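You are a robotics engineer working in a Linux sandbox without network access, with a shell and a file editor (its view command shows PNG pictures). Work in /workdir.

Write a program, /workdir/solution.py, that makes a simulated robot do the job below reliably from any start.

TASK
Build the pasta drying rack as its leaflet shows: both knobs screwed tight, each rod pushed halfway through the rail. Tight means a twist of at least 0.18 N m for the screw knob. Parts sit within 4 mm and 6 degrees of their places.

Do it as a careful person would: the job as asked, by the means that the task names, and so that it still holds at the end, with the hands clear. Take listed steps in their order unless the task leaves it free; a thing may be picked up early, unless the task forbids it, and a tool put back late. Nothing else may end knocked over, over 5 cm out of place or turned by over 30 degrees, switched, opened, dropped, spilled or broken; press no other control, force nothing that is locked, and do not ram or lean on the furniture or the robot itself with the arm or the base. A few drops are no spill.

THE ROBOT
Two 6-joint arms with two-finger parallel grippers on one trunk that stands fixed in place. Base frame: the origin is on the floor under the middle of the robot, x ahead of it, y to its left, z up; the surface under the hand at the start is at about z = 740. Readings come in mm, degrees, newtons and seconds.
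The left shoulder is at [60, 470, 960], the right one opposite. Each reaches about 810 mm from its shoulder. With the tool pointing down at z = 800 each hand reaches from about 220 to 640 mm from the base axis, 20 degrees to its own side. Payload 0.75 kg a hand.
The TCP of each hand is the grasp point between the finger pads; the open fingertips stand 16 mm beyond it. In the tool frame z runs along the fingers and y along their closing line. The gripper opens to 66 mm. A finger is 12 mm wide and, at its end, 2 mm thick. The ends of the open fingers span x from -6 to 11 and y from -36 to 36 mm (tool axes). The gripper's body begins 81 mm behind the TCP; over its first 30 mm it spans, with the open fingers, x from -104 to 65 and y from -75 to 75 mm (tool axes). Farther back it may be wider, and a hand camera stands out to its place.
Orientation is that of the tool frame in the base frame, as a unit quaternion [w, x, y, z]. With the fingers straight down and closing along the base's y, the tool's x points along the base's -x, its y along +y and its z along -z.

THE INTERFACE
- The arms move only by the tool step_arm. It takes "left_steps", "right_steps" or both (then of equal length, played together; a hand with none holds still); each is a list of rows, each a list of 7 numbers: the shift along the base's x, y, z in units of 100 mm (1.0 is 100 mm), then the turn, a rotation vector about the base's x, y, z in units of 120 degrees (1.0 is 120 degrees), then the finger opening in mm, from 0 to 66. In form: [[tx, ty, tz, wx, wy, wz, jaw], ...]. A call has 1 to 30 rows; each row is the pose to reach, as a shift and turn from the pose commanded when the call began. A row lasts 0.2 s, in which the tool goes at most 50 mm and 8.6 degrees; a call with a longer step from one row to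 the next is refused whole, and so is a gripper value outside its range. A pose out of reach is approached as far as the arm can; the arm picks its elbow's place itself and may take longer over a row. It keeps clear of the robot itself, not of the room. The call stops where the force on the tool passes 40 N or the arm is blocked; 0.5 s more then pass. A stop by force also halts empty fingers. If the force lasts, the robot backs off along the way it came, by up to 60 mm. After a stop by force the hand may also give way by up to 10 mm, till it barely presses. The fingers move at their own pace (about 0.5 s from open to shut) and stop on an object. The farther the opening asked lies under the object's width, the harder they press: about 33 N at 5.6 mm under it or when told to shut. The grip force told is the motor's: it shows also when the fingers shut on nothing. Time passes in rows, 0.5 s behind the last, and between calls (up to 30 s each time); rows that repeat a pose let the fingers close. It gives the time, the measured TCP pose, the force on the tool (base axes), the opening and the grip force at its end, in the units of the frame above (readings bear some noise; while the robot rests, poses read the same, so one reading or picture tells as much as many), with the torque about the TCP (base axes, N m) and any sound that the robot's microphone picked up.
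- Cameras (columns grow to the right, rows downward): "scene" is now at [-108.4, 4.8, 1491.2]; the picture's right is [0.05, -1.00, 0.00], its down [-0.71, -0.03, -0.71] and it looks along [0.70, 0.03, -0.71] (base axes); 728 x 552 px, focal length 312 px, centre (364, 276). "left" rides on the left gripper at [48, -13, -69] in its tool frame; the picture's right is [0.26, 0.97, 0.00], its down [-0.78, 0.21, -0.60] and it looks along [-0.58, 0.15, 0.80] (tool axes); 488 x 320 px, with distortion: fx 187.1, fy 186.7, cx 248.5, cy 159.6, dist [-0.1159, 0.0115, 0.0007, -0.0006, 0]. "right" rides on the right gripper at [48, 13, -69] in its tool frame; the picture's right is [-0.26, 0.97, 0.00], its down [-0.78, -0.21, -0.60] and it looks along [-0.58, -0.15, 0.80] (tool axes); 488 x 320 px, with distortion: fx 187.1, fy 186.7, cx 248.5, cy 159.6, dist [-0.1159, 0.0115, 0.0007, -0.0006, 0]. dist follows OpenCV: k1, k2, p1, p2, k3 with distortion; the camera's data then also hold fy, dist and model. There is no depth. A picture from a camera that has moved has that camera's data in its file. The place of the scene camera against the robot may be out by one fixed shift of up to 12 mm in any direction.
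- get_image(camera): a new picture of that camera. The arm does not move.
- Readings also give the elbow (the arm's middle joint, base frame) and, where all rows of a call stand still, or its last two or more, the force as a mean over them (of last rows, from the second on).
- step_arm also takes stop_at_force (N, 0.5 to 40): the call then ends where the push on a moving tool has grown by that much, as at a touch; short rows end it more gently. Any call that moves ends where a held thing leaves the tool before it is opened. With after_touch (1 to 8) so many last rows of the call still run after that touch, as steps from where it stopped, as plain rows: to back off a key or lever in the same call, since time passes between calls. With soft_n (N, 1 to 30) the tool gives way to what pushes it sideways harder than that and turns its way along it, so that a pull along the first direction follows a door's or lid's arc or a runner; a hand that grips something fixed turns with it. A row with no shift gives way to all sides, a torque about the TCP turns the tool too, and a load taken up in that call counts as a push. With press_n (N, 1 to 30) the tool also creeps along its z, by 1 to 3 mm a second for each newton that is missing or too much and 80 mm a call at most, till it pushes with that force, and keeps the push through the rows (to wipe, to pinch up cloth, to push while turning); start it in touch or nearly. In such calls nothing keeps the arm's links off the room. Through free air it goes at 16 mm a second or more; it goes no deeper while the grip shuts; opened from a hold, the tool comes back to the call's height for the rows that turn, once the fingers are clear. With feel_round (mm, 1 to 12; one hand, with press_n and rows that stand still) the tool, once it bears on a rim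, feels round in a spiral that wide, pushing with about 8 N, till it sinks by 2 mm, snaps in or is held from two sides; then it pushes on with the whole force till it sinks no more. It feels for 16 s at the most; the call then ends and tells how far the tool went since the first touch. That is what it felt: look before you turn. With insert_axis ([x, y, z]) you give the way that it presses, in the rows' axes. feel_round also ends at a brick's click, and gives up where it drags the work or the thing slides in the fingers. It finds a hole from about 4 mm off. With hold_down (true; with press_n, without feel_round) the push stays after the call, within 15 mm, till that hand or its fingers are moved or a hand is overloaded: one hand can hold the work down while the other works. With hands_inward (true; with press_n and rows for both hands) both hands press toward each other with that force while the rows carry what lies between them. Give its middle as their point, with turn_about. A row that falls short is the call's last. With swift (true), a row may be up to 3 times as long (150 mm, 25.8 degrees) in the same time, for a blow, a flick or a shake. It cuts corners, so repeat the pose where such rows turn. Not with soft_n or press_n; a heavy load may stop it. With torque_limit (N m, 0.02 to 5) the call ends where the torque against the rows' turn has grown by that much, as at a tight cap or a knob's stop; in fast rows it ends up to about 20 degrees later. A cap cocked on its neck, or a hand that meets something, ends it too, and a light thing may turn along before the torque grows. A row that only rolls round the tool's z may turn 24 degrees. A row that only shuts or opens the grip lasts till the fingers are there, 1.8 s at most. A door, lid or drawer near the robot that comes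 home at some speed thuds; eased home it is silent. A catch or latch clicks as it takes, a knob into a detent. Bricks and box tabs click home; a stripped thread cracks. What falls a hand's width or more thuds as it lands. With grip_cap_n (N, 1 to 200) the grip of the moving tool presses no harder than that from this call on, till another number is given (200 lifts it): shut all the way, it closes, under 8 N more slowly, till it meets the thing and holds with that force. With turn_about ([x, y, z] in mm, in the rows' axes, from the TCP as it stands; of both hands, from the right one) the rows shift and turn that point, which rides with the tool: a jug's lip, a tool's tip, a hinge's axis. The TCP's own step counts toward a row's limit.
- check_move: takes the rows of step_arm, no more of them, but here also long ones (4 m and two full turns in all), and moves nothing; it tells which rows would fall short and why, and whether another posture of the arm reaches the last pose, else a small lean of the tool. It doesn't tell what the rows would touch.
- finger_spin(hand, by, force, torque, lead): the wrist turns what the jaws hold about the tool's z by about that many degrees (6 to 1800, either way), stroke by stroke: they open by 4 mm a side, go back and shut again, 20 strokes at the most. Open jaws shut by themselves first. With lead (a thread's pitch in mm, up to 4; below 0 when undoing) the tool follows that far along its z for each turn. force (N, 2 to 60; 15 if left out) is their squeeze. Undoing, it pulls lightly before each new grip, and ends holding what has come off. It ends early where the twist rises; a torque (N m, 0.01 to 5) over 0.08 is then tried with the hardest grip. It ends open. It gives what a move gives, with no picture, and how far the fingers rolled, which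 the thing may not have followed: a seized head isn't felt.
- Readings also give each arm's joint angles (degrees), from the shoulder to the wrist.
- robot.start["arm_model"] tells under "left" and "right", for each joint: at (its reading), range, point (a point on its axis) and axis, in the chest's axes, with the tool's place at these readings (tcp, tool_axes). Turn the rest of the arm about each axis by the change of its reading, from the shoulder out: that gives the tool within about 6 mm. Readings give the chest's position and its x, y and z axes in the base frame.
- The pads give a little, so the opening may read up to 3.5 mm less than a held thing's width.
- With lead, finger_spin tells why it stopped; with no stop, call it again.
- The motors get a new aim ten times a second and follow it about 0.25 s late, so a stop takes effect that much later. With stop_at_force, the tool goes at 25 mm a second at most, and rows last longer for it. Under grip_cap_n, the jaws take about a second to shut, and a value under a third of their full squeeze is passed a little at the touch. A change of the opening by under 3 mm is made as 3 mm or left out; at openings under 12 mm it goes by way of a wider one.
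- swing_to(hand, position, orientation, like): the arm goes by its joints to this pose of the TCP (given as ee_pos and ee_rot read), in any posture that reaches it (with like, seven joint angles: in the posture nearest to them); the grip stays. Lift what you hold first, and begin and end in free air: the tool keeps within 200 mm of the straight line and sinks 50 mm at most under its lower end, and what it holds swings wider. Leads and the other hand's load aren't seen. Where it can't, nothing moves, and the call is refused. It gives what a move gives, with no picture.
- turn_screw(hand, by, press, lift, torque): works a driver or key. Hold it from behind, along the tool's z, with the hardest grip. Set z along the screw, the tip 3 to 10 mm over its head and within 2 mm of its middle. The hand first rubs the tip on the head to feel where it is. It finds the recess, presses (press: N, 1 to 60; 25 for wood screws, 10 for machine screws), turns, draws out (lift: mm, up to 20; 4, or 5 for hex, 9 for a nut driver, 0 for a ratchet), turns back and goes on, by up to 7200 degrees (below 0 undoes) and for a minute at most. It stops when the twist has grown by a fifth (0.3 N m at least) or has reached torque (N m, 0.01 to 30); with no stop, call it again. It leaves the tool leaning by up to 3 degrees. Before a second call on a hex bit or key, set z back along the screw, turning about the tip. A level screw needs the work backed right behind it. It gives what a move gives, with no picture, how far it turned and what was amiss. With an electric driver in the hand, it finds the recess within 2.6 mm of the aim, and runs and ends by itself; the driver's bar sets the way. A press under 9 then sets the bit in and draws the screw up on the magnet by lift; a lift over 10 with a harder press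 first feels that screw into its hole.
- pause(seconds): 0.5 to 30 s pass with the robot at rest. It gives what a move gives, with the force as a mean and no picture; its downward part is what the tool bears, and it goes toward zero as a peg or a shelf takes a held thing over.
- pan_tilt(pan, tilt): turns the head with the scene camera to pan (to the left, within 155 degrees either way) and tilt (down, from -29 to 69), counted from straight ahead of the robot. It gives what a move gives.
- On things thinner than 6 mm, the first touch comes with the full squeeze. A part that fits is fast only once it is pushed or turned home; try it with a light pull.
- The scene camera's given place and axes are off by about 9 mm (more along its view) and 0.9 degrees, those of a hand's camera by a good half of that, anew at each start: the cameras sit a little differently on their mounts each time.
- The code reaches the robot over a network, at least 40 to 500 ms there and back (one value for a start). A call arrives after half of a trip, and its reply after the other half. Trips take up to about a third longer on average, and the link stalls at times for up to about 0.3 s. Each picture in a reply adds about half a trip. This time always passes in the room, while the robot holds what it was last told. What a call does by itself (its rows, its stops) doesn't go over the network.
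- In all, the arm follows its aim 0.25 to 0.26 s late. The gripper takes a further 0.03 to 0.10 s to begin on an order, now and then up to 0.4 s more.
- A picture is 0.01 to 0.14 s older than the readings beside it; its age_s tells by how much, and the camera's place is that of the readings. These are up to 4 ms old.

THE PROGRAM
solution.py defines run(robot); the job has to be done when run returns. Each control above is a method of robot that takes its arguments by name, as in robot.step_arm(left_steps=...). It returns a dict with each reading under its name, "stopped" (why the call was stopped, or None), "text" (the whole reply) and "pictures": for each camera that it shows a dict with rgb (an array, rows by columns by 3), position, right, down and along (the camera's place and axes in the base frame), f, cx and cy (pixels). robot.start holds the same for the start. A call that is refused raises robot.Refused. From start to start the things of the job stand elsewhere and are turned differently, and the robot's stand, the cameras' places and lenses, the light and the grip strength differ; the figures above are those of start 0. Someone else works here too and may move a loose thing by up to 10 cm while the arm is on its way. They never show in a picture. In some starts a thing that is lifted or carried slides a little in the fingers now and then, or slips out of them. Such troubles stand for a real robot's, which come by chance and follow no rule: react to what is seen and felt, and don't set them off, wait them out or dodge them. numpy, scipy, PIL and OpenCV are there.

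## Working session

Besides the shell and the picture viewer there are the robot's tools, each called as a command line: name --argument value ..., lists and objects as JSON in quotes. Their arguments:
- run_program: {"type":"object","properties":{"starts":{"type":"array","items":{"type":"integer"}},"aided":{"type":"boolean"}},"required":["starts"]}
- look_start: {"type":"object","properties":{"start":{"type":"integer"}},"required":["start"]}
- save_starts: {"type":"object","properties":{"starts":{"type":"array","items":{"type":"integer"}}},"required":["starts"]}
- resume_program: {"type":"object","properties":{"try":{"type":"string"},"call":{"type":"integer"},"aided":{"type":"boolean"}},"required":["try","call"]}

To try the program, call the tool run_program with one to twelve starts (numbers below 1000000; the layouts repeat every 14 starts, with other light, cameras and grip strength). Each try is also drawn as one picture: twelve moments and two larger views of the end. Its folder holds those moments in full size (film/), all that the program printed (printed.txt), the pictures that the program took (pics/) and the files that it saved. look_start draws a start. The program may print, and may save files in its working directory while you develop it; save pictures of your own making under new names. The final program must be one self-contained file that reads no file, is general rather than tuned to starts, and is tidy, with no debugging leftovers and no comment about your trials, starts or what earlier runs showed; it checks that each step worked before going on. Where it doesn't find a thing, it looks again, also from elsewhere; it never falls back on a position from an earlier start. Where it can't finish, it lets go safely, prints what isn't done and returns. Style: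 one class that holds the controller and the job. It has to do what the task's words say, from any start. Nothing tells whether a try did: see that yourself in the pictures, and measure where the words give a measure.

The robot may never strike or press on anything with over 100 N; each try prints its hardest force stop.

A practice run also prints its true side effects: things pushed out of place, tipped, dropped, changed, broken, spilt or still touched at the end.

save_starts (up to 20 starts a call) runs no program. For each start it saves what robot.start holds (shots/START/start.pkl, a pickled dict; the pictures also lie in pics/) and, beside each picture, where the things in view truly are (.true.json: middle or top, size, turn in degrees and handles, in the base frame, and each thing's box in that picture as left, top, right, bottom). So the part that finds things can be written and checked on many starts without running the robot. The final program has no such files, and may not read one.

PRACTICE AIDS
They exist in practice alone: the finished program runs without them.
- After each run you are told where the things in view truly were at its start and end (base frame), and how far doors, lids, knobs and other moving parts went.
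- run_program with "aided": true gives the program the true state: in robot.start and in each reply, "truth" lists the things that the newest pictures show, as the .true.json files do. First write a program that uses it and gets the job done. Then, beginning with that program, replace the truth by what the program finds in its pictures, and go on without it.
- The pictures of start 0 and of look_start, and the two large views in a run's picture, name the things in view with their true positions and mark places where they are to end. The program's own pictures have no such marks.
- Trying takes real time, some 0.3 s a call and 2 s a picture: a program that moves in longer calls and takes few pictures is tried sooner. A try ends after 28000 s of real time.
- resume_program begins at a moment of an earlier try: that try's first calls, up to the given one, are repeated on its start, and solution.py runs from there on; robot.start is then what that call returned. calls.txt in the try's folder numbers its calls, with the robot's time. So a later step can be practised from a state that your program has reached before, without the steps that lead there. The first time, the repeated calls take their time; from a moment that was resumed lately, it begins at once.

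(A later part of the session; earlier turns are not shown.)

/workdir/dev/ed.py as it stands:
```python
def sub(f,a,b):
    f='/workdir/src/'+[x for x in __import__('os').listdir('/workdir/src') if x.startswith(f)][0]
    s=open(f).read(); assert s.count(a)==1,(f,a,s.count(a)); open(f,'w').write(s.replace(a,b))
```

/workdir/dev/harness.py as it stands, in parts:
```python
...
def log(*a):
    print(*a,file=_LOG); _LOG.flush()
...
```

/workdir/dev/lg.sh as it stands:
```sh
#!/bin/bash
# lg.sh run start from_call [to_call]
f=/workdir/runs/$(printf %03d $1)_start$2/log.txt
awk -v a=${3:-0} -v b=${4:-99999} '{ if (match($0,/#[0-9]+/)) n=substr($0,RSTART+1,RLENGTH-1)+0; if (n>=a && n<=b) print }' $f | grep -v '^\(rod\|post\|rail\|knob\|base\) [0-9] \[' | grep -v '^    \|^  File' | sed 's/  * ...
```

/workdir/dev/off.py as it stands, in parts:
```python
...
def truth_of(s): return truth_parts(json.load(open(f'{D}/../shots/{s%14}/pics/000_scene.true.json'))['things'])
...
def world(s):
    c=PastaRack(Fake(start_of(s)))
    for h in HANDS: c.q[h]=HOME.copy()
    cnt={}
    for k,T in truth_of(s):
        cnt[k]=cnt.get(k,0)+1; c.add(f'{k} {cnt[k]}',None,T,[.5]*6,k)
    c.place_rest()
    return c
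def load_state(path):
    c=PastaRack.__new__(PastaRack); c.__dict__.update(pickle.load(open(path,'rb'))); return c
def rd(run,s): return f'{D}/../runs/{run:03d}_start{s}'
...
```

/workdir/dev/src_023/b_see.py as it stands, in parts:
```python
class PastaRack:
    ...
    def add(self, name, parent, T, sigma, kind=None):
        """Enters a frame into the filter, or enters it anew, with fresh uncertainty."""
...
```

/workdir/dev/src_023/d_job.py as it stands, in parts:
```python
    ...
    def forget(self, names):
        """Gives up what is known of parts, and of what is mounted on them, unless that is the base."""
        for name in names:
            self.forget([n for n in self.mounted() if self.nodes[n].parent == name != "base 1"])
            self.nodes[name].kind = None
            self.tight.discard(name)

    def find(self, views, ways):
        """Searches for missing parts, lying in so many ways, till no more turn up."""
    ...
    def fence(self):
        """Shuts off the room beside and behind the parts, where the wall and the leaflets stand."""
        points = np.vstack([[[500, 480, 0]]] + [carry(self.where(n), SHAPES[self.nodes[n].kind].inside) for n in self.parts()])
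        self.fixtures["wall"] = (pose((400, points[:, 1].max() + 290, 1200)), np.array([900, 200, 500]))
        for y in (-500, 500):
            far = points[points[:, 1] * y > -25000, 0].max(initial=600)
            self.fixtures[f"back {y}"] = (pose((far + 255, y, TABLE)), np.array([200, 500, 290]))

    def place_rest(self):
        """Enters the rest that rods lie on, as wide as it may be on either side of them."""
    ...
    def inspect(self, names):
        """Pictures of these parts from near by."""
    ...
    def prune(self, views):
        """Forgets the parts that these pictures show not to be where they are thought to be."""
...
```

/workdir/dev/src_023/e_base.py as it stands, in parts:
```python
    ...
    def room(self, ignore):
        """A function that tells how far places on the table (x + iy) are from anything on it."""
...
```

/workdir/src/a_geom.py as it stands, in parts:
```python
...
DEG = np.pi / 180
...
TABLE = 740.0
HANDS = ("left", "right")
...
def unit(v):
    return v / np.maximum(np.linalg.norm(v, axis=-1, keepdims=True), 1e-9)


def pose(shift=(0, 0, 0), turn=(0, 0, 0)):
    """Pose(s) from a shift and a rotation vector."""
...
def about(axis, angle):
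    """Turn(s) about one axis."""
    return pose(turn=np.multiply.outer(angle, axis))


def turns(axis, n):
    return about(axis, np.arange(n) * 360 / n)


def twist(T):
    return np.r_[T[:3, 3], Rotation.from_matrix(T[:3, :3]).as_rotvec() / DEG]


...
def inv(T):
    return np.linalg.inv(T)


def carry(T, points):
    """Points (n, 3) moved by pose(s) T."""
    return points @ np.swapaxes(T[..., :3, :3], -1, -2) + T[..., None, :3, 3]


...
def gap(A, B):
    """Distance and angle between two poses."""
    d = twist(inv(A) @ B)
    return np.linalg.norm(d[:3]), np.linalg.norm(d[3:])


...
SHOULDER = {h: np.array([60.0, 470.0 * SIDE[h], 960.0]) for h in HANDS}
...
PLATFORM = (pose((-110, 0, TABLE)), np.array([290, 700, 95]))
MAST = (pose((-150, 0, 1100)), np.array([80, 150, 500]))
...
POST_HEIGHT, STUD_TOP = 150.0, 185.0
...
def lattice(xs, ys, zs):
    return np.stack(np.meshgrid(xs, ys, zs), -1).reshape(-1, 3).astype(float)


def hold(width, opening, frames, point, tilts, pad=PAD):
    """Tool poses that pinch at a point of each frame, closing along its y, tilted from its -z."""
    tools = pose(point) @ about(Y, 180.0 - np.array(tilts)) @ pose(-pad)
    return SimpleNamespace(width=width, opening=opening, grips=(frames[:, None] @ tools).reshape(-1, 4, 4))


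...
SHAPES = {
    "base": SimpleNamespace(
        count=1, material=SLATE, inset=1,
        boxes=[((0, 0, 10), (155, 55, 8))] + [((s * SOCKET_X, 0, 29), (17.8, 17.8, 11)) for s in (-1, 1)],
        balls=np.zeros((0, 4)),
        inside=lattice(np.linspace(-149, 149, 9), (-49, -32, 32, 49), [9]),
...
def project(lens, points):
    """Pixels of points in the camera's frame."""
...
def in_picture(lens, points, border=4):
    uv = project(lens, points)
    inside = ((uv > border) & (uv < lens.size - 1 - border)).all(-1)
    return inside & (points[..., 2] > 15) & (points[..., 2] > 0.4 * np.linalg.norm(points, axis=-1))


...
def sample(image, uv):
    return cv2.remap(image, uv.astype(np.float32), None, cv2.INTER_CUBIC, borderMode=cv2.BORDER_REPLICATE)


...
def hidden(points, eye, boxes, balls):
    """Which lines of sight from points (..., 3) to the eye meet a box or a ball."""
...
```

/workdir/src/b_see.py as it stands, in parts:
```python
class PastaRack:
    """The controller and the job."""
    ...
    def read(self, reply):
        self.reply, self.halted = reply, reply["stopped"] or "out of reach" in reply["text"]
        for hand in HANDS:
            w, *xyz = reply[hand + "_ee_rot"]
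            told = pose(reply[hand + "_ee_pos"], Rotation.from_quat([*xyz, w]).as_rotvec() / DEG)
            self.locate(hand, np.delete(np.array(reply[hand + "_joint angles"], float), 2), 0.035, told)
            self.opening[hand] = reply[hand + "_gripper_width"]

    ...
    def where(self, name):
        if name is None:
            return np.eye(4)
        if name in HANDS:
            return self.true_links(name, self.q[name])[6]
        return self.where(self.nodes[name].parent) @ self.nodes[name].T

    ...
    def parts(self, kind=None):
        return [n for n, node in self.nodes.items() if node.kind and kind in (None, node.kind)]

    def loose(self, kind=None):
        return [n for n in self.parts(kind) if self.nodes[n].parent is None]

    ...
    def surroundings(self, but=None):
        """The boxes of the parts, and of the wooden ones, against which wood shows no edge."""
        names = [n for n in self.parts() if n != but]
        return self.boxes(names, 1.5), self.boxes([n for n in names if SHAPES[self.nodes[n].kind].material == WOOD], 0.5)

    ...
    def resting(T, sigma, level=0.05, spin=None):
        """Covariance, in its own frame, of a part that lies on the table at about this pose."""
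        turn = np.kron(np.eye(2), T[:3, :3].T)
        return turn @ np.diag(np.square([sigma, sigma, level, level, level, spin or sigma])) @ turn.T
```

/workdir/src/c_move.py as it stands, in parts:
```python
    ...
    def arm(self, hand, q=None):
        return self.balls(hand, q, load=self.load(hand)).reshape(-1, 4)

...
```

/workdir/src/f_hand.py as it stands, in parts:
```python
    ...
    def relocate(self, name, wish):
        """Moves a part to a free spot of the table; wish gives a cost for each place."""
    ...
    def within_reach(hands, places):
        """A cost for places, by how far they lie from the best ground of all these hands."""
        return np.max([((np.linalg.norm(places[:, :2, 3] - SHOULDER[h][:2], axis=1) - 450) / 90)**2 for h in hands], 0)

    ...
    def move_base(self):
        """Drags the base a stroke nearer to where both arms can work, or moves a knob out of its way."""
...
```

```bash
cd /workdir; dev/lg.sh 23 100 382 900 | grep -a "CHECK\|final\|verify" | cut -c1-900; dev/lg.sh 23 100 724 830 | grep -v "drive" | cut -c1-330
```

```text
 final [0.1 -0.1 174 0 0 -0]
== CHECKPOINT set_rod call 382 t=739.0
 final [1.7 -0.6 -0.3 -0.1 0 0.2] [0.7 0.3]
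== CHECKPOINT set_rod call 456 t=864.9
 final [-1.7 0.1 -0.5 -0.1 -0.4 0.2] [0.9 0.6]
== CHECKPOINT set_rod call 503 t=940.6
 final [0.3 -0.3 -0.1 0 0.1 0.5] [0.8 0.2]
== CHECKPOINT set_rod call 546 t=1008.8
 final [2 -0.4 -0.5 -0.2 0 0.2] [0.9 0.5]
== CHECKPOINT set_rod call 591 t=1075.0
 final [-0.1 0 -0.8 -0.1 -0.3 -0.2] [0.8 0.2]
== CHECKPOINT set_rod call 636 t=1136.9
 final [-0.6 -0.8 -0.2 0.1 -0.4 0] [0.8 0.3]
== CHECKPOINT set_rod call 681 t=1201.0
 final [3.6 0 -0.9 0.1 0.5 0.8] [1.1 1.9]
== CHECKPOINT reseat rod 2 call 724 t=1269.9
 final [0.7 0.3 -1.4 -0.1 -0.1 0.8] [0.9 0.3]
== CHECKPOINT verify call 740 t=1298.3
 verify {'rod 1': [-4.2, 0.4, -0.6, -0.1, -0.3, 0.1, 0.9, 0.6], 'rod 2': [0.8, 0.2, -0.8, -0.1, -0.0, 0.8, 0.5, 0.3], 'rod 3': [1.5, -0.4, -0.5, -0.2, 0.0, 0.1, 0.4, 0.3], 'rod 4': [-0.4, -0.2, -0.6, 0.1, -0.0, 0.1, 0.5, 0.3], 'rod 5': [3.9, -0.4, -0.6, -0.0, 0.4, 0.2, 0.8, 0.7], 'rod 6': [-0.7, 0.1, -0.6, -0.2, -0.3, -0.2, 0.5, 0.3], 'rod 7': [0.5, -0.4, -0.8, -0.2, 0.4, 0.2, 0.7, 0.4], 'rail 1': [0.0, 0.2, 0.4, 0.0, 0.1, 0.3, 0.2, 0.1], 'post 1': [0.2, 0.3, 0.1, -0.1, 0.1, -0.0, 0.2, 0.1], 'post 2': [0.0, -0.2, 0.1, -0.1, -0.1, -0.8, 0.2, 0.1], 'knob 1': [0.2, -0.4, -6.8, 0.2, -0.0, 120.0, 0.3, 0.2], 'knob 2': [0.0, -0.6, -7.3, 0.1, 0.1, -60.0, 0.4, 0.3]} set()
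== CHECKPOINT reseat rod 1 call 756 t=1350.2
 final [-1.6 -0.2 -1.2 -0.3 0 0.8] [1 0.5]
== CHECKPOINT reseat rod 5 call 771 t=1374.8
 final [0 -0.4 -0.1 -0.1 0.6 0.1] [0.8 0.5]
== CHECKPOINT verify call 794 t=1405.7
 verify {'rod 1': [-3.9, -0.1, -1.0, -0.3, -0.4, 0.8, 0.9, 0.8], 'rod 2': [0.7, 0.2, -0.9, -0.1, 0.1, 0.9, 0.4, 0.3], 'rod 3': [1.8, -0.4, -0.7, -0.1, 0.2, 0.1, 0.4, 0.3], 'rod 4': [0.2, -0.2, -0.6, 0.1, 0.1, 0.2, 0.4, 0.3], 'rod 5': [-0.3, -0.4, -0.7, -0.1, 0.3, 0.1, 0.5, 0.3], 'rod 6': [-0.5, 0.2, -0.6, -0.1, -0.3, -0.2, 0.4, 0.5], 'rod 7': [1.5, -0.5, -0.8, -0.2, 0.3, 0.1, 0.5, 0.3], 'rail 1': [0.0, 0.3, 0.3, 0.0, 0.1, 0.3, 0.2, 0.1], 'post 1': [0.2, 0.3, 0.1, -0.1, 0.1, -0.1, 0.2, 0.1], 'post 2': [0.0, -0.2, 0.1, -0.2, -0.1, -0.8, 0.2, 0.1], 'knob 1': [0.2, -0.4, -7.0, 0.2, 0.0, 120.0, 0.2, 0.2], 'knob 2': [-0.0, -0.6, -7.2, 0.2, 0.1, -60.0, 0.3, 0.2]} set()
== CHECKPOINT reseat rod 1 call 810 t=1452.2
 final [-0.3 0 -0.8 -0.2 0.3 0.9] [0.8 0.3]
== CHECKPOINT verify call 828 t=1479.9
 verify {'rod 1': [-1.3, 0.2, -0.4, -0.2, -0.1, 1.1, 0.4, 0.3], 'rod 2': [1.1, 0.2, -0.8, -0.1, 0.0, 0.9, 0.3, 0.2], 'rod 3': [1.7, -0.4, -0.7, -0.1, 0.2, 0.1, 0.3, 0.3], 'rod 4': [0.6, -0.3, -0.5, 0.1, 0.2, 0.1, 1.1, 0.7], 'rod 5': [-0.1, -0.4, -0.6, -0.1, 0.4, 0.1, 0.4, 0.4], 'rod 6': [-0.5, 0.1, -0.5, -0.1, -0.4, -0.2, 0.4, 0.3], 'rod 7': [2.6, -0.5, -0.7, -0.2, 0.3, 0.1, 0.4, 0.3], 'rail 1': [-0.0, 0.3, 0.3, 0.0, 0.1, 0.3, 0.2, 0.1], 'post 1': [0.2, 0.3, 0.1, -0.1, 0.1, -0.1, 0.2, 0.1], 'post 2': [-0.0, -0.2, 0.1, -0.2, -0.1, -0.7, 0.2, 0.1], 'knob 1': [0.3, -0.2, -6.9, -0.0, -0.3, 120.0, 0.2, 0.2], 'knob 2': [-0.0, -0.5, -7.1, 0.2, 0.2, -60.0, 0.3, 0.2]} set()
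== CHECKPOINT reseat rod 7 call 844 t=1528.3
 final [0.6 0.7 -0.6 0.2 0.1 0.5] [0.7 0.4]
== CHECKPOINT verify call 859 t=1551.6
 verify {'rod 1': [0.1, 0.2, -0.6, -0.2, -0.0, 1.1, 0.4, 0.3], 'rod 2': [1.1, 0.2, -0.8, -0.1, 0.0, 0.8, 0.3, 0.2], 'rod 3': [1.4, -0.4, -0.7, -0.1, 0.2, 0.1, 0.3, 0.4], 'rod 4': [-0.2, -0.2, -0.3, 0.1, 0.6, 0.1, 1.1, 0.6], 'rod 5': [-0.3, -0.4, -0.6, -0.1, 0.3, 0.0, 0.3, 0.2], 'rod 6': [-0.4, 0.1, -0.7, -0.2, -0.4, -0.2, 0.3, 0.3], 'rod 7': [0.1, 0.7, -0.5, 0.2, 0.1, 0.6, 0.4, 0.2], 'rail 1': [-0.0, 0.4, 0.3, 0.0, 0.1, 0.3, 0.2, 0.1], 'post 1': [0.2, 0.3, 0.1, -0.1, 0.1, -0.1, 0.2, 0.1], 'post 2': [-0.0, -0.2, 0.1, -0.1, -0.1, -0.7, 0.2, 0.1], 'knob 1': [0.2, -0.1, -7.0, -0.1, -0.3, 120.0, 0.2, 0.2], 'knob 2': [0.0, -0.5, -7.2, 0.1, 0.2, -60.1, 0.2, 0.2]} set()
== CHECKPOINT end call 877 t=1599.0
 #724 look right dcam [0 -0.1 0 0 0 0] base1:54/59(1.0mm,0.6d) rail1:29/29(1.0mm,0.6d) post1:46/53(2.4mm,0.6d) rod2:70/75M(2.5mm,1.1d)
 final [3.6 0 -0.9 0.1 0.5 0.8] [1.1 1.9]
== CHECKPOINT reseat rod 2 call 724 t=1269.9
 #726 look left dcam [-0.1 0.4 0.3 -0.1 0.1 -0] base1:57/57 rail1:33/35 post2:48/52 rod2:80/80(1.4mm,0.9d)
 #728 look left dcam [0 0.1 0 0 0 -0] base1:36/40 rail1:13/13 post2:37/41 rod2:32/32
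 #739 look left dcam [0 0.1 -0.1 0 0 -0] base1:40/45 rail1:23/23 post2:45/47 rod2:34/34
 #740 look right dcam [-0.1 0.2 0.1 0 0 -0] rail1:24/24 post2:13/13 rod2:74/75
 final [0.7 0.3 -1.4 -0.1 -0.1 0.8] [0.9 0.3]
== CHECKPOINT verify call 740 t=1298.3
 #743 look left dcam [0.1 -0.3 -0.6 0 0.1 -0] base1:51/75 rod1:66/84(1.5mm,0.2d) rod2:77/82 rod3:64/84(1.0mm,0.1d) rod4:74/79 rod5:80/82 rod6:62/65 rod7:73/76(1.6mm,0.0d) rail1:26/32 knob1:41/52(1.7mm,0.1d) knob2:9/44!
 #746 look left dcam [-0.5 0.5 0 0 0 -0] base1:47/47 rod1:73/74 rod2:70/75 rod3:61/61 rod4:82/84 rod5:52/54 rod6:64/68 rod7:48/51 rail1:34/34 knob1:11/15! knob2:33/43
 #748 look left dcam [0 0 -0.1 0 0 0] base1:142/152 rail1:38/38 post1:43/43 post2:23/23 knob1:24/26 knob2:56/59
 #751 look right dcam [-0.2 0 -0.2 0 0.1 -0] base1:130/131 rod2:37/39 rod3:16/18 rail1:17/19 post1:65/67 post2:25/25 knob1:13/16 knob2:53/62
 #753 look right dcam [0.3 0.3 -0.2 0.1 -0.1 -0.1] base1:120/122(1.4mm,0.5d) rod1:49/50(2.0mm,0.5d) rod2:57/66 rod3:48/48(2.6mm,0.5d) rod4:50/61 rod5:58/68M(4.9mm,0.6d) rod6:48/61(2.0mm,0.6d) rod7:57/63M rail1:31/34(1.4mm,0.5d) post1:61/62(2.6mm,0.5d) knob1:40/50(2.5mm,0.5d) knob2:39/51
 #755 look right dcam [0 0 0.2 0 0.1 -0] base1:97/100 rod1:59/71M(2.1mm,0.3d) rod2:41/55 rod3:41/48(1.2mm,0.3d) rod4:42/60 rod5:53/61 rod6:48/61 rod7:55/65 rail1:21/21 post1:62/62(1.4mm,0.2d) knob1:40/52(1.3mm,0.2d) knob2:42/53
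 verify {'rod 1': [-4.2, 0.4, -0.6, -0.1, -0.3, 0.1, 0.9, 0.6], 'rod 2': [0.8, 0.2, -0.8, -0.1, -0.0, 0.8, 0.5, 0.3], 'rod 3': [1.5, -0.4, -0.5, -0.2, 0.0, 0.1, 0.4, 0.3], 'rod 4': [-0.4, -0.2, -0.6, 0.1, -0.0, 0.1, 0.5, 0.3], 'rod 5': [3.9, -0.4, -0.6, -0.0, 0.4, 0.2, 0.8, 0.7], 'rod 6': [-0.7, 0.1, -0.6, -0.2, -0.3, -0.2, 0.5,
== CHECKPOINT reseat rod 1 call 756 t=1350.2
 #758 look left dcam [0 0.5 0.2 0 0 -0.1] base1:22/22(1.5mm,0.4d) rail1:23/23(1.5mm,0.4d) post1:28/28(2.3mm,0.4d) rod1:74/74M(3.9mm,0.2d)
 #760 look left dcam [-0.1 0.2 0 0 0 0] base1:19/19(1.1mm,0.1d) rail1:15/15(1.0mm,0.1d) post1:22/24(1.4mm,0.1d) rod1:31/32
 #770 look left dcam [0 0 0 0 0 0] base1:27/27 rail1:15/15 post1:26/26 rod1:28/28(0.4mm,0.9d)
 #771 look right dcam [-0.4 -0.1 0 0 0 0] base1:33/33 rail1:24/24 post1:18/18 rod1:15/17(2.3mm,0.5d)
 final [-1.6 -0.2 -1.2 -0.3 0 0.8] [1 0.5]
== CHECKPOINT reseat rod 5 call 771 t=1374.8
 #773 look left dcam [-0.1 0.1 0 0 0 -0] base1:35/35 rail1:25/25 post1:22/30 rod5:69/75
 #775 look left dcam [0.1 0 0 0 0 0] base1:25/25 rail1:15/15 post1:26/29 rod5:28/29
 #784 look left dcam [0 0 0 0 0 0] rail1:11/11 post1:25/25 rod5:14/20(0.7mm,1.2d)
 #785 look right dcam [-0.3 -0.1 0.2 0 0 0] base1:14/14 rail1:24/24 post1:23/23 rod5:29/30(3.4mm,0.5d)
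 offset [-2.8 0.2 0.2 0 -1.2 0.3] sd [1.12, 0.5]
 #787 look left dcam [0 -0.2 0 0 0 -0] base1:22/22 post1:26/26 rod5:16/20
 #788 look right dcam [0.1 0 0 0 0 0] base1:15/15 rail1:21/21 post1:23/23 rod5:31/31M(2.9mm,2.6d)
 offset [-0.7 -0.9 0.3 -0.2 1.5 0.5] sd [3.13, 0.9]
 #793 look left dcam [-0.1 0 -0.1 0 0 0] base1:44/44 rail1:15/16 post1:19/31 rod5:38/38
 #794 look right dcam [0 0 0 0 0 0] base1:14/14 rail1:21/21 post1:23/23 rod5:31/31
 final [0 -0.4 -0.1 -0.1 0.6 0.1] [0.8 0.5]
== CHECKPOINT verify call 794 t=1405.7
 #797 look left dcam [-0.1 0.4 -0.2 0 0 -0] base1:38/39 rod1:64/69 rod2:49/50 rod3:70/70 rod4:55/59 rod5:70/80 rod6:48/49 rod7:79/80 rail1:38/38 post1:27/27 post2:27/28 knob2:34/47
 #799 look left dcam [0 -0.3 0 0 0 0] base1:127/140 rod4:12/12 rod6:13/13 rail1:40/43 post1:15/15 post2:58/65 knob2:57/61
 #801 look left dcam [0 0.2 0 -0.1 0 -0.1] base1:76/98 rod2:39/42 rod3:24/24 rod5:14/14 rod7:14/15 post2:64/65 knob1:34/61 knob2:28/52
 #804 look right dcam [0 0.1 -0.2 0 0 0] base1:50/50 rod1:84/86 rod2:81/85 rod3:55/64 rod4:82/84 rod5:76/84 rod6:84/84 rod7:81/86 rail1:26/26 post1:51/52 knob1:17/43 knob2:29/49
 #807 look right dcam [-0.2 0 -0.2 0 0.1 -0.1] base1:133/145 rod1:38/45 rod2:35/35 rod3:23/32 rod4:61/66 rod5:59/67 rod6:58/66 rod7:55/65 rail1:45/46 post2:40/40 knob1:36/53 knob2:15/21
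 #809 look right dcam [0.3 0 -0.5 -0.1 0 -0.1] base1:103/106(2.6mm,0.8d) rod1:50/60M(5.8mm,0.8d) rod2:17/20(1.7mm,0.8d) rod3:31/34(4.3mm,0.8d) rod4:11/11(2.0mm,0.8d) rod5:52/58(3.2mm,0.8d) rod6:12/32(2.4mm,0.8d) rod7:36/49(2.8mm,0.8d) rail1:22/26(2.8mm,0.8d) post1:59/64(4.3mm,0.8d) knob1:28/42(4.4mm,0.8d) knob2:43/55(1.4mm,0.8d)
 verify {'rod 1': [-3.9, -0.1, -1.0, -0.3, -0.4, 0.8, 0.9, 0.8], 'rod 2': [0.7, 0.2, -0.9, -0.1, 0.1, 0.9, 0.4, 0.3], 'rod 3': [1.8, -0.4, -0.7, -0.1, 0.2, 0.1, 0.4, 0.3], 'rod 4': [0.2, -0.2, -0.6, 0.1, 0.1, 0.2, 0.4, 0.3], 'rod 5': [-0.3, -0.4, -0.7, -0.1, 0.3, 0.1, 0.5, 0.3], 'rod 6': [-0.5, 0.2, -0.6, -0.1, -0.3, -0.2, 0.4, 
== CHECKPOINT reseat rod 1 call 810 t=1452.2
 #812 look left dcam [0 0.2 0 0 0 -0] base1:36/41M(2.6mm,0.7d) rail1:24/24(2.6mm,0.7d) post1:30/30(4.2mm,0.7d) rod1:72/73(4.0mm,0.8d)
 #814 look left dcam [0 0.1 0 0 0 0] base1:22/22 rail1:14/14 post1:25/25 rod1:32/33
 #821 look left dcam [0 0.3 0 0.1 -0.1 -0] base1:14/14 rail1:12/12 post1:17/20 rod1:16/20(1.5mm,2.3d)
 #822 look right dcam [-0.5 -0.1 0.1 0 0 0.1] rail1:24/25 post1:48/49 rod1:26/27(1.9mm,1.0d)
 offset [-0.7 -0.2 0 -0.3 3 0.9] sd [0.93, 0.5]
 #827 look left dcam [-0.1 0 -0.1 0 0 -0] base1:27/27 rail1:15/15 post1:24/25 rod1:30/31
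 #828 look right dcam [0.1 0.1 -0.1 0 0 0] rail1:23/23 post1:49/49 rod1:39/46(1.1mm,2.2d)
 final [-0.3 0 -0.8 -0.2 0.3 0.9] [0.8 0.3]
== CHECKPOINT verify call 828 t=1479.9
```

```bash
cd /workdir/dev; cat > p2.py <<'E'
from ed import sub
sub('d','''            if kind == "rod":
                self.place_rest()
        if self.parts() != known:
            self.find(views, ways)
''','''            self.forget([n for n in self.loose("rod") if self.buried(n)])
            self.place_rest()
        if self.parts() != known:
            self.find(views, ways)

    def buried(self, name):
        """Whether a rod is thought to lie inside a thicker part, and so is only a side of that."""
        points = carry(self.where(name), SHAPES["rod"].inside)
        return any((np.abs(carry(inv(T), points)) < half).all(1).mean() > 0.3
                   for T, half in self.boxes(self.loose("rail") + self.loose("post"), 4))

    def orient(self, name, views):
        """Turns a post that lies on the table end for end if the pictures show its stud at the other end."""
        T, boxes = self.where(name), self.surroundings(name)[0]

        def contrast(T):
            values = []
            for view in views:
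                across = np.outer(np.arange(-9, 10, 1.5), unit(np.cross(T[:3, 2], T[:3, 3] - view.T[:3, 3])))
                points = carry(T, lattice([0], [0], (160, 168, 176)))[:, None] + across
                local = carry(inv(view.T), points)
                if in_picture(view.lens, local).all() and not hidden(points, view.T[:3, 3], boxes, view.balls).any():
                    values.append(np.median(sample(view.image, project(view.lens, local)).mean(-1).std(1)))
            return np.mean(values or 0.06)

        flipped = T @ pose(POST_HEIGHT * Z, 180 * X)
        if T[2, 2] < 0.5 and contrast(flipped) > contrast(T):
            self.add(name, None, flipped, self.resting(flipped, 2), "post")
''')
sub('d','''            self.prune(views + self.inspect([n for n in self.parts() if n not in known]))
''','''            views += self.inspect([n for n in self.parts() if n not in known])
            self.prune(views)
            for name in set(self.loose("post")) - set(known):
                self.orient(name, views)
''')
sub('a','''        stands=[pose()], axis=0 * X,
        holds=[hold(26, 50, turns(Z, 4), 126 * Z, range(-30, 61, 10)),
''','''        stands=[pose(), pose((-75, 0, 13), 90 * Y)], axis=0 * X,
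        holds=[hold(26, 50, turns(Z, 4), 126 * Z, range(-30, 61, 10)),
               hold(26, 50, turns(Z, 4), 100 * Z, range(70, 121, 10)),
''')
sub('g','''            return self.relocate(name, lambda places: self.within_reach(["right"], places))
        self.insert(plan, host="base 1", T=seats[plan.place], way=-Z, depth=depth,
                    tips=lattice((-13''','''            # A post that has to be left lying is turned with its stud toward the arm.
            return self.relocate(name, lambda places: self.within_reach(["right"], places)
                                 + 3 * (places[:, :2, 2] * unit(places[:, :2, 3] - SHOULDER["right"][:2])).sum(1))
        self.insert(plan, host="base 1", T=seats[plan.place], way=-Z, depth=depth,
                    tips=lattice((-13''')
E
python3 p2.py; cat > t58.py <<'E'
from off import *
import sys
# lying parts at random places: is there a chain of plans that gets them mounted?
class Stop(Exception): pass
class C(PastaRack):
    def fetch(s,plan): s.plan=plan; s.note.append(f'{plan.hand[0]}{plan.cost:.0f}')
    def set_down(s,name,place): s.nodes[name].T=place; s.note.append('up' if place[2,2]>.9 else 'lie'); raise Stop
    def insert(s,plan,**k): s.note.append(f'IN{plan.hand[0]}{plan.cost:.0f}'); s.done=True; raise Stop
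kind,li,ck=sys.argv[1],int(sys.argv[2]),sys.argv[3]
rng=np.random.default_rng(1); ok=0
for k in range(int(sys.argv[4])):
    c=load_state(rd(23,100)+f'/ck_{ck}.pkl'); c.__class__=C; c.barred={h:[] for h in HANDS}; c.fixtures['mast']=MAST; c.note=[]; c.done=False
    name=c.loose(kind)[0]; c.forget(c.loose(kind)[1:]); room=c.room([name])
    while True:
        p=rng.uniform([380,-330 if kind!='rod' else 100,740],[720,0 if kind=='post' else 450,740]); yaw=rng.uniform(-180,180)
        T=pose(p,yaw*Z)@SHAPES[kind].lies[li]
        if room(carry(T,SHAPES[kind].inside)@[1,1j,0]).min()>15: break
    c.nodes[name].T=T
    for _ in range(5):
        try: getattr(c,'set_'+kind)()
        except Stop: pass
        except Setback as e: c.note.append('FAIL'); break
        if c.done: break
    ok+=c.done
    d=min(np.linalg.norm(p[:2]-SHOULDER[h][:2]) for h in HANDS)
    if not c.done or len(c.note)>3: print(p[:2].round(),round(d),round(yaw),' '.join(c.note))
print(kind,li,'ok',ok)
E
(python3 t58.py post 1 132 40 > o1.txt 2>&1; python3 t58.py rod 1 503 30 >> o1.txt 2>&1) & (python3 t58.py knob 1 290 25 > o2.txt 2>&1; python3 t58.py knob 2 290 25 >> o2.txt 2>&1); wait; cat o1.txt o2.txt
```

```text
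[707. -91.] 750 -80 FAIL
[583. -27.] 685 0 FAIL
[ 598. -204.] 600 1 FAIL
[ 669. -130.] 697 47 FAIL
[ 694. -111.] 729 -21 FAIL
post 1 ok 35
[605. 186.] 614 -104 FAIL
[538. 132.] 586 42 FAIL
[589. 113.] 638 -104 FAIL
[612. 254.] 592 75 FAIL
[621. 353.] 573 -82 FAIL
[638. 155.] 658 -77 FAIL
rod 1 ok 24
[554. 411.] 497 162 FAIL
[486.   0.] 634 -33 FAIL
[ 567. -309.] 532 14 FAIL
[ 635. -111.] 678 173 FAIL
[592. 276.] 566 150 FAIL
[598. 335.] 555 -86 FAIL
[ 473. -324.] 438 79 FAIL
[ 664. -110.] 703 50 FAIL
[654. 422.] 596 -6 FAIL
[609. 387.] 555 139 FAIL
[ 605. -138.] 638 -104 FAIL
[ 663. -281.] 632 -121 FAIL
[508. -83.] 592 -116 FAIL
[ 515. -325.] 477 -28 FAIL
[602.   6.] 713 48 FAIL
[655. -63.] 721 -109 FAIL
[ 719. -140.] 737 -154 FAIL
[508.  -2.] 648 -16 FAIL
[579. 325.] 539 -49 FAIL
[532. -43.] 637 -107 FAIL
[476. -85.] 567 28 FAIL
[583. 386.] 530 0 FAIL
[552. 282.] 527 97 FAIL
[ 559. -214.] 561 -35 FAIL
[444. -24.] 589 123 FAIL
knob 1 ok 0
[ 664. -110.] 703 50 FAIL
[654. 422.] 596 -6 FAIL
[602.   6.] 713 48 FAIL
[655. -63.] 721 -109 FAIL
[ 719. -140.] 737 -154 FAIL
[508.  -2.] 648 -16 FAIL
[476. -85.] 567 28 FAIL
[583. 386.] 530 0 FAIL
[444. -24.] 589 123 FAIL
knob 2 ok 16
```

```bash
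cd /workdir/dev; cat > p2.py <<'E'
from ed import sub
sub('g','''            # A post that has to be left lying is turned with its stud toward the arm.
            return self.relocate(name, lambda places: self.within_reach(["right"], places)
                                 + 3 * (places[:, :2, 2] * unit(places[:, :2, 3] - SHOULDER["right"][:2])).sum(1))
''','''            return self.relocate(name, lambda places: self.within_reach(["right"], places))
''')
sub('f','''        """A cost for places, by how far they lie from the best ground of all these hands."""
        return np.max([((np.linalg.norm(places[:, :2, 3] - SHOULDER[h][:2], axis=1) - 450) / 90)**2 for h in hands], 0)
''','''        """A cost for places, by how far they lie from the best ground of all these hands.

        A part that lies on its side is best turned with its top toward the arm.
        """
        return np.max([((np.linalg.norm(way, axis=1) - 450) / 90)**2 + 3 * (places[:, :2, 2] * unit(way)).sum(1)
                       for hand in hands for way in [places[:, :2, 3] - SHOULDER[hand][:2]]], 0)
''')
sub('a','range(120, 151, 15)','range(75, 151, 15)')
E
python3 p2.py; cat > t59.py <<'E'
from off import *
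import sys
# parts of all layouts shifted by 100 mm: is there a chain of plans that gets them mounted?
class Stop(Exception): pass
class C(PastaRack):
    def fetch(s,plan): s.plan=plan; s.note.append(f'{plan.hand[0]}{plan.cost:.0f}')
    def set_down(s,name,place): s.nodes[name].T=place; s.note.append('up' if place[2,2]>.9 else 'lie'); raise Stop
    def insert(s,plan,**k): s.note.append(f'IN{plan.hand[0]}{plan.cost:.0f}'); s.done=True; raise Stop
kind,ck=sys.argv[1:3]
rng=np.random.default_rng(1); ok=tot=0
for lay in range(14):
  tr=[T for k,T in truth_of(lay) if k==kind]
  if kind=='rod': tr=[min(tr,key=lambda T:T[1,3]),max(tr,key=lambda T:T[1,3])]
  for T0 in tr:
   for a in (0,60,-60):
    c=load_state(rd(23,100)+f'/ck_{ck}.pkl'); c.__class__=C; c.barred={h:[] for h in HANDS}; c.fixtures={'platform':PLATFORM,'mast':MAST}; c.note=[]; c.done=False
    name=c.loose(kind)[0]; c.forget([n for n in c.loose() if n!=name])
    T=pose([100*np.cos(a*DEG),100*np.sin(a*DEG),0])@T0; c.nodes[name].T=T
    if c.room([name])(carry(T,SHAPES[kind].inside)@[1,1j,0]).min()<15: continue
    c.place_rest()
    for _ in range(5):
        try: getattr(c,'set_'+kind)()
        except Stop: pass
        except Setback as e: c.note.append('FAIL'); break
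        if c.done: break
    ok+=c.done; tot+=1; p=T[:3,3]
    d=min(np.linalg.norm(p[:2]-SHOULDER[h][:2]) for h in HANDS)
    if not c.done: print(lay,a,p[:2].round(),round(d),round(twist(T)[5]),' '.join(c.note))
print(kind,'ok',ok,tot)
E
(python3 t59.py post 132 > o1.txt 2>&1; python3 t59.py rod 503 >> o1.txt 2>&1) & (python3 t59.py knob 290 > o2.txt 2>&1; python3 t59.py rail 166 >> o2.txt 2>&1; python3 t58.py knob 2 290 25 >> o2.txt 2>&1); wait; cat o1.txt o2.txt
```

```text
1 0 [803. -42.] 857 -110 FAIL
1 60 [753.  45.] 813 -110 FAIL
2 0 [ 798. -142.] 808 -91 FAIL
2 60 [748. -55.] 803 -91 FAIL
3 0 [ 773. -115.] 796 -114 FAIL
3 60 [723. -28.] 797 -114 FAIL
4 0 [823. -77.] 858 -102 FAIL
4 60 [773.  10.] 849 -102 FAIL
6 0 [ 829. -121.] 844 -108 FAIL
6 60 [779. -34.] 841 -108 FAIL
7 0 [813.  98.] 840 -83 FAIL
7 -60 [763.  11.] 839 -83 FAIL
9 0 [742. -37.] 808 -100 FAIL
9 0 [801. -69.] 843 -90 FAIL
9 60 [751.  18.] 826 -90 FAIL
10 0 [ 810. -131.] 823 -124 FAIL
10 60 [760. -44.] 819 -124 FAIL
13 0 [ 844. -167.] 841 -119 FAIL
13 60 [794. -80.] 831 -119 FAIL
post ok 65 84
3 0 [727. 274.] 695 36 FAIL
3 -60 [677. 187.] 679 36 FAIL
5 0 [626. 119.] 666 18 FAIL
5 -60 [576.  32.] 677 18 FAIL
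rod ok 78 82
0 0 [688.  80.] 739 60 FAIL
0 -60 [638.  -7.] 741 60 FAIL
4 0 [ 716. -168.] 722 -70 FAIL
6 0 [716. 121.] 743 145 FAIL
6 -60 [666.  34.] 746 145 FAIL
9 0 [ 717. -114.] 747 43 FAIL
9 60 [667. -27.] 751 43 FAIL
11 0 [ 726. -186.] 724 5 FAIL
knob ok 73 81
2 0 [ 771. -256.] 743 -4 FAIL
2 60 [ 721. -169.] 726 -4 FAIL
3 0 [ 766. -366.] 714 -29 FAIL
3 60 [ 716. -279.] 683 -29 FAIL
13 0 [ 818. -315.] 774 -2 FAIL
13 60 [ 768. -228.] 748 -2 FAIL
rail ok 36 42
[ 664. -110.] 703 50 FAIL
[654. 422.] 596 -6 FAIL
[602.   6.] 713 48 FAIL
[655. -63.] 721 -109 FAIL
[ 719. -140.] 737 -154 FAIL
[508.  -2.] 648 -16 FAIL
[476. -85.] 567 28 r3 lie l2 lie l2 lie l2 lie l4 lie
[583. 386.] 530 0 l4 lie l2 lie r2 lie l3 lie l3 lie
[444. -24.] 589 123 FAIL
knob 2 ok 16
```

```bash
cd /workdir/dev; cat > t60.py <<'E'
from off import *
import re
for run,st in [(23,s) for s in range(100,112)]+[(22,17),(22,19),(20,15),(20,16),(20,22),(20,26),(20,17),(20,19)]:
    txt=open(rd(run,st)+'/log.txt').read()
    cks=[int(x) for x in re.findall(r'CHECKPOINT .*?call (\d+)',txt)]
    for m in re.finditer(r'SETBACK the (.*?) is not where it was\n== CHECKPOINT recover +call (\d+)',txt):
        name,n=m[1],int(m[2]); later=[k for k in cks if k>n]
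        if len(later)<2: continue
        a,b=load_state(rd(run,st)+f'/ck_{n}.pkl'),load_state(rd(run,st)+f'/ck_{later[1]}.pkl')
        kind=name.split()[0]
        f=lambda c:np.mean([twist(c.where(x))[[0,1,5]] for x in (c.loose(kind) if kind=='rod' else [name])],0)
        print(run,st,name,n,f(a),f(b),np.linalg.norm((f(a)-f(b))[:2]).round())
        break
E
python3 t60.py
```

```text
23 103 rod 4 367 [514.24 119.52  -8.79] [500.38 313.36  32.7 ] 194.0
23 106 base 1 93 [564.58 -12.69 148.53] [609.55 -89.24 148.38] 89.0
23 107 base 1 44 [453.53  98.57 -83.31] [383.23 104.81 -89.76] 71.0
23 108 base 1 74 [433.62 120.63 148.05] [363.75 171.51 147.41] 86.0
23 110 base 1 56 [405.41 -87.74  40.05] [343.08 -28.09  31.24] 86.0
23 111 post 1 117 [ 517.26 -244.73   37.73] [ 644.33 -145.07 -105.19] 161.0
20 16 base 1 70 [439.68  55.63 -45.79] [451.7   30.94 -56.35] 27.0
20 22 knob 2 390 [ 502.83 -443.05    0.98] [ 502.86 -442.94    1.02] 0.0
20 26 base 1 51 [446.24 -46.97  35.48] [390.6  -65.13  51.49] 59.0
20 17 post 2 606 [ 183.64  261.52 -171.26] [ 191.72  265.91 -171.22] 9.0
20 19 post 2 97 [437.89 197.44  42.9 ] [438.3  197.3   43.89] 0.0
```

```bash
cd /workdir/dev; cat > p2.py <<'E'
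from ed import sub
sub('c','np.where(radii >= 20, 30, -8)','np.where(radii >= 20, 14, -8)')
sub('c','''Its body also stays above low clutter, and its hand away from its own pedestal and the axis over it.''',
'''The fingers alone may come down to the table, and the hand keeps off the arm's pedestal and the axis over it.''')
sub('a','(range(0, 61, 15), range(75, 151, 15))','((0, 15, 30, 45, 53, 60), range(75, 151, 15))')
E
python3 p2.py; python3 - <<'E'
from off import *
c=load_state(rd(23,103)+'/ck_365.pkl')
for r in c.loose('rod'): print(r,twist(c.where(r)))
print(truth_of(103)[1:]) if 0 else print([(k,twist(T)[[0,1,5]].round().tolist()) for k,T in truth_of(103) if k!='rod'])
E
(python3 t58.py knob 2 290 25 > o1.txt 2>&1;  python3 t59.py rod 503 >> o1.txt 2>&1) & (python3 t59.py knob 290 > o2.txt 2>&1; python3 t59.py rail 166 >> o2.txt 2>&1); wait; cat o1.txt o2.txt
```

```text
rod 1 [ 497.95  206.02  758.02   -0.32   -0.05 -161.44]
rod 2 [517.08 148.47 757.73  -0.01   0.08  18.71]
rod 3 [507.51 177.23 757.92  -0.04   0.28  18.52]
rod 4 [526.64 120.14 757.65  -0.03   0.21  18.64]
rod 5 [488.01 234.31 758.09  -0.01   0.07  18.75]
rod 6 [469.39 290.41 757.49   0.01  -0.04  18.71]
rod 7 [ 593.08 -339.96  758.01    0.     -0.      6.56]
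[('base', [554.0, -66.0, -16.0]), ('post', [641.0, -197.0, -88.0]), ('post', [711.0, -238.0, -82.0]), ('rail', [585.0, -329.0, -174.0]), ('knob', [484.0, -210.0, -160.0]), ('knob', [588.0, -233.0, -52.0])]
[ 664. -110.] 703 50 FAIL
[602.   6.] 713 48 FAIL
[655. -63.] 721 -109 FAIL
[ 719. -140.] 737 -154 FAIL
[508.  -2.] 648 -16 FAIL
[476. -85.] 567 28 r2 lie l4 lie INl3
[444. -24.] 589 123 FAIL
knob 2 ok 19
3 0 [727. 274.] 695 36 FAIL
3 -60 [677. 187.] 679 36 FAIL
5 0 [626. 119.] 666 18 FAIL
5 -60 [576.  32.] 677 18 FAIL
rod ok 78 82
0 0 [688.  80.] 739 60 FAIL
0 -60 [638.  -7.] 741 60 FAIL
6 0 [716. 121.] 743 145 FAIL
6 -60 [666.  34.] 746 145 FAIL
9 0 [ 717. -114.] 747 43 FAIL
9 60 [667. -27.] 751 43 FAIL
knob ok 75 81
2 0 [ 771. -256.] 743 -4 FAIL
2 60 [ 721. -169.] 726 -4 FAIL
3 0 [ 766. -366.] 714 -29 FAIL
3 60 [ 716. -279.] 683 -29 FAIL
13 0 [ 818. -315.] 774 -2 FAIL
13 60 [ 768. -228.] 748 -2 FAIL
rail ok 36 42
```

```bash
cd /workdir/dev; cat > p2.py <<'E'
from ed import sub
sub('a','''        + [hold(12, 22, turns(Z, 2), (0, 0, -2), range(-45, 46, 15))],''',
'''        + [hold(12, 22, np.concatenate(about(X, [-20, 0, 20])[:, None] @ turns(Z, 2)), (-x, 0, -2), range(-30, 56, 12))
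           for x in (0, 45)],''')
E
python3 p2.py; cat > t61.py <<'E'
from off import *
import sys
class Stop(Exception): pass
class C(PastaRack):
    def fetch(s,plan): s.note.append(f'{plan.name[:4]}')
    def set_down(s,name,place): s.nodes[name].T=place
    def take(s,plan): s.note.append(f'{plan.hand[0]}{plan.cost:.0f}'); raise Stop
    def drag(s,end,z,u):
        try: return PastaRack.drag(s,end,z,u)
        except Stop:
            s.nodes['base 1'].T=pose([z[-1].real,z[-1].imag,TABLE],np.angle(u[-1],deg=True)*Z); return True
rng=np.random.default_rng(int(sys.argv[1])); tot=0
for lay in range(14):
  for a in rng.uniform(-100,100,2):
    c=world(lay); c.__class__=C; c.note=[]
    T0=c.where('base 1'); T=pose([95*np.cos(a*DEG),95*np.sin(a*DEG),0])@T0@about(Z,rng.uniform(-15,15)); c.nodes['base 1'].T=T
    P=carry(T,lattice(np.linspace(-155,155,12),(-55,0,55),[0]))
    if c.room(['base 1'])(P@[1,1j,0]).min()<8: continue
    c.fence()
    for _ in range(10):
        if not np.any(np.array(gap(c.bench,c.where('base 1')))>[25,8]): break
        try: c.move_base()
        except Setback as e: c.note.append('FAIL '+str(e)); break
    print(lay,round(a),twist(T)[[0,1,5]].round(),'->',twist(c.where('base 1'))[[0,1,5]].round(),' '.join(c.note),flush=True)
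E
(python3 t59.py rod 503 > o1.txt 2>&1; timeout 400 python3 t61.py 1 >> o1.txt 2>&1) & (timeout 500 python3 t61.py 2 > o2.txt 2>&1); wait; cat o1.txt o2.txt
```

```text
3 0 [727. 274.] 695 36 FAIL
3 -60 [677. 187.] 679 36 FAIL
5 -60 [576.  32.] 677 18 FAIL
rod ok 79 82
0 2 [476. 102. 113.] -> [370.  31.  80.] l0 l1
0 90 [381. 193. 137.] -> [360.  41.  79.] l0 l0
1 -38 [538.  30. 166.] -> [369.  46.  82.] l-0 l0 l0
1 -15 [555.  63. 153.] -> [352.  41.  83.] l-0 l0 l0
2 10 [ 567.  -53. -176.] -> [360.  31.  86.] knob r-0 l0 r2
3 -34 [641.  59.  -9.] -> [357.  32.  78.] knob l0 r0 l5 r0
4 -73 [456. 118. 170.] -> [ 345.   12. -104.] l0 l3
4 -19 [519. 177. 172.] -> [ 362.   27. -102.] l-0 r1 l0
7 -68 [410.  83. -93.] -> [ 358.   54. -104.] l0 r0
8 25 [694.  73. -57.] -> [363.  15. -97.] knob knob l0 l0 l5 r0
8 55 [662. 111. -47.] -> [360.  20.  78.] knob knob l0 l0 l1 l8
9 -92 [446.   2.  96.] -> [362.  26.  79.] l0 r0
9 6 [544. 106.  84.] -> [369.  27.  79.] r3 l0
10 28 [ 637.   48. -177.] -> [ 367.   30. -101.] knob l1 l0 l9 r0
11 2 [569.  71. 129.] -> [367.  41.  85.] l0 l0 l1
12 64 [528.  72.  39.] -> [356.  11.  81.] l3 l0
13 -62 [643. -68. -99.] -> [ 381.   21. -103.] knob r1 r0 l12
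0 -48 [445.  28. 133.] -> [363.  24.  83.] l0 r1
0 -40 [453.  37. 112.] -> [362.  24.  80.] l0 r1
2 31 [554. -19. 166.] -> [554. -19. 166.] FAIL the knob 1 is out of reach
3 -13 [654.  90.  -5.] -> [348.  35.  76.] knob l0 l1 l2
5 -31 [ 636. -115.   -4.] -> [321.  -3. -91.] r0 r1 r0 l0
5 2 [649. -62.  -8.] -> [320.   4. -92.] r1 r0 r0 l0
7 -79 [ 393.   78. -102.] -> [374.  52. -96.] l0
8 36 [685.  89. -56.] -> [357.  15. -98.] knob knob l0 l1 l5 r0
10 23 [641.  40. 180.] -> [ 363.   29. -101.] knob l1 l0 l9 r0
12 -92 [ 482. -108.   29.] -> [371.  14.  81.] r4 l0
```

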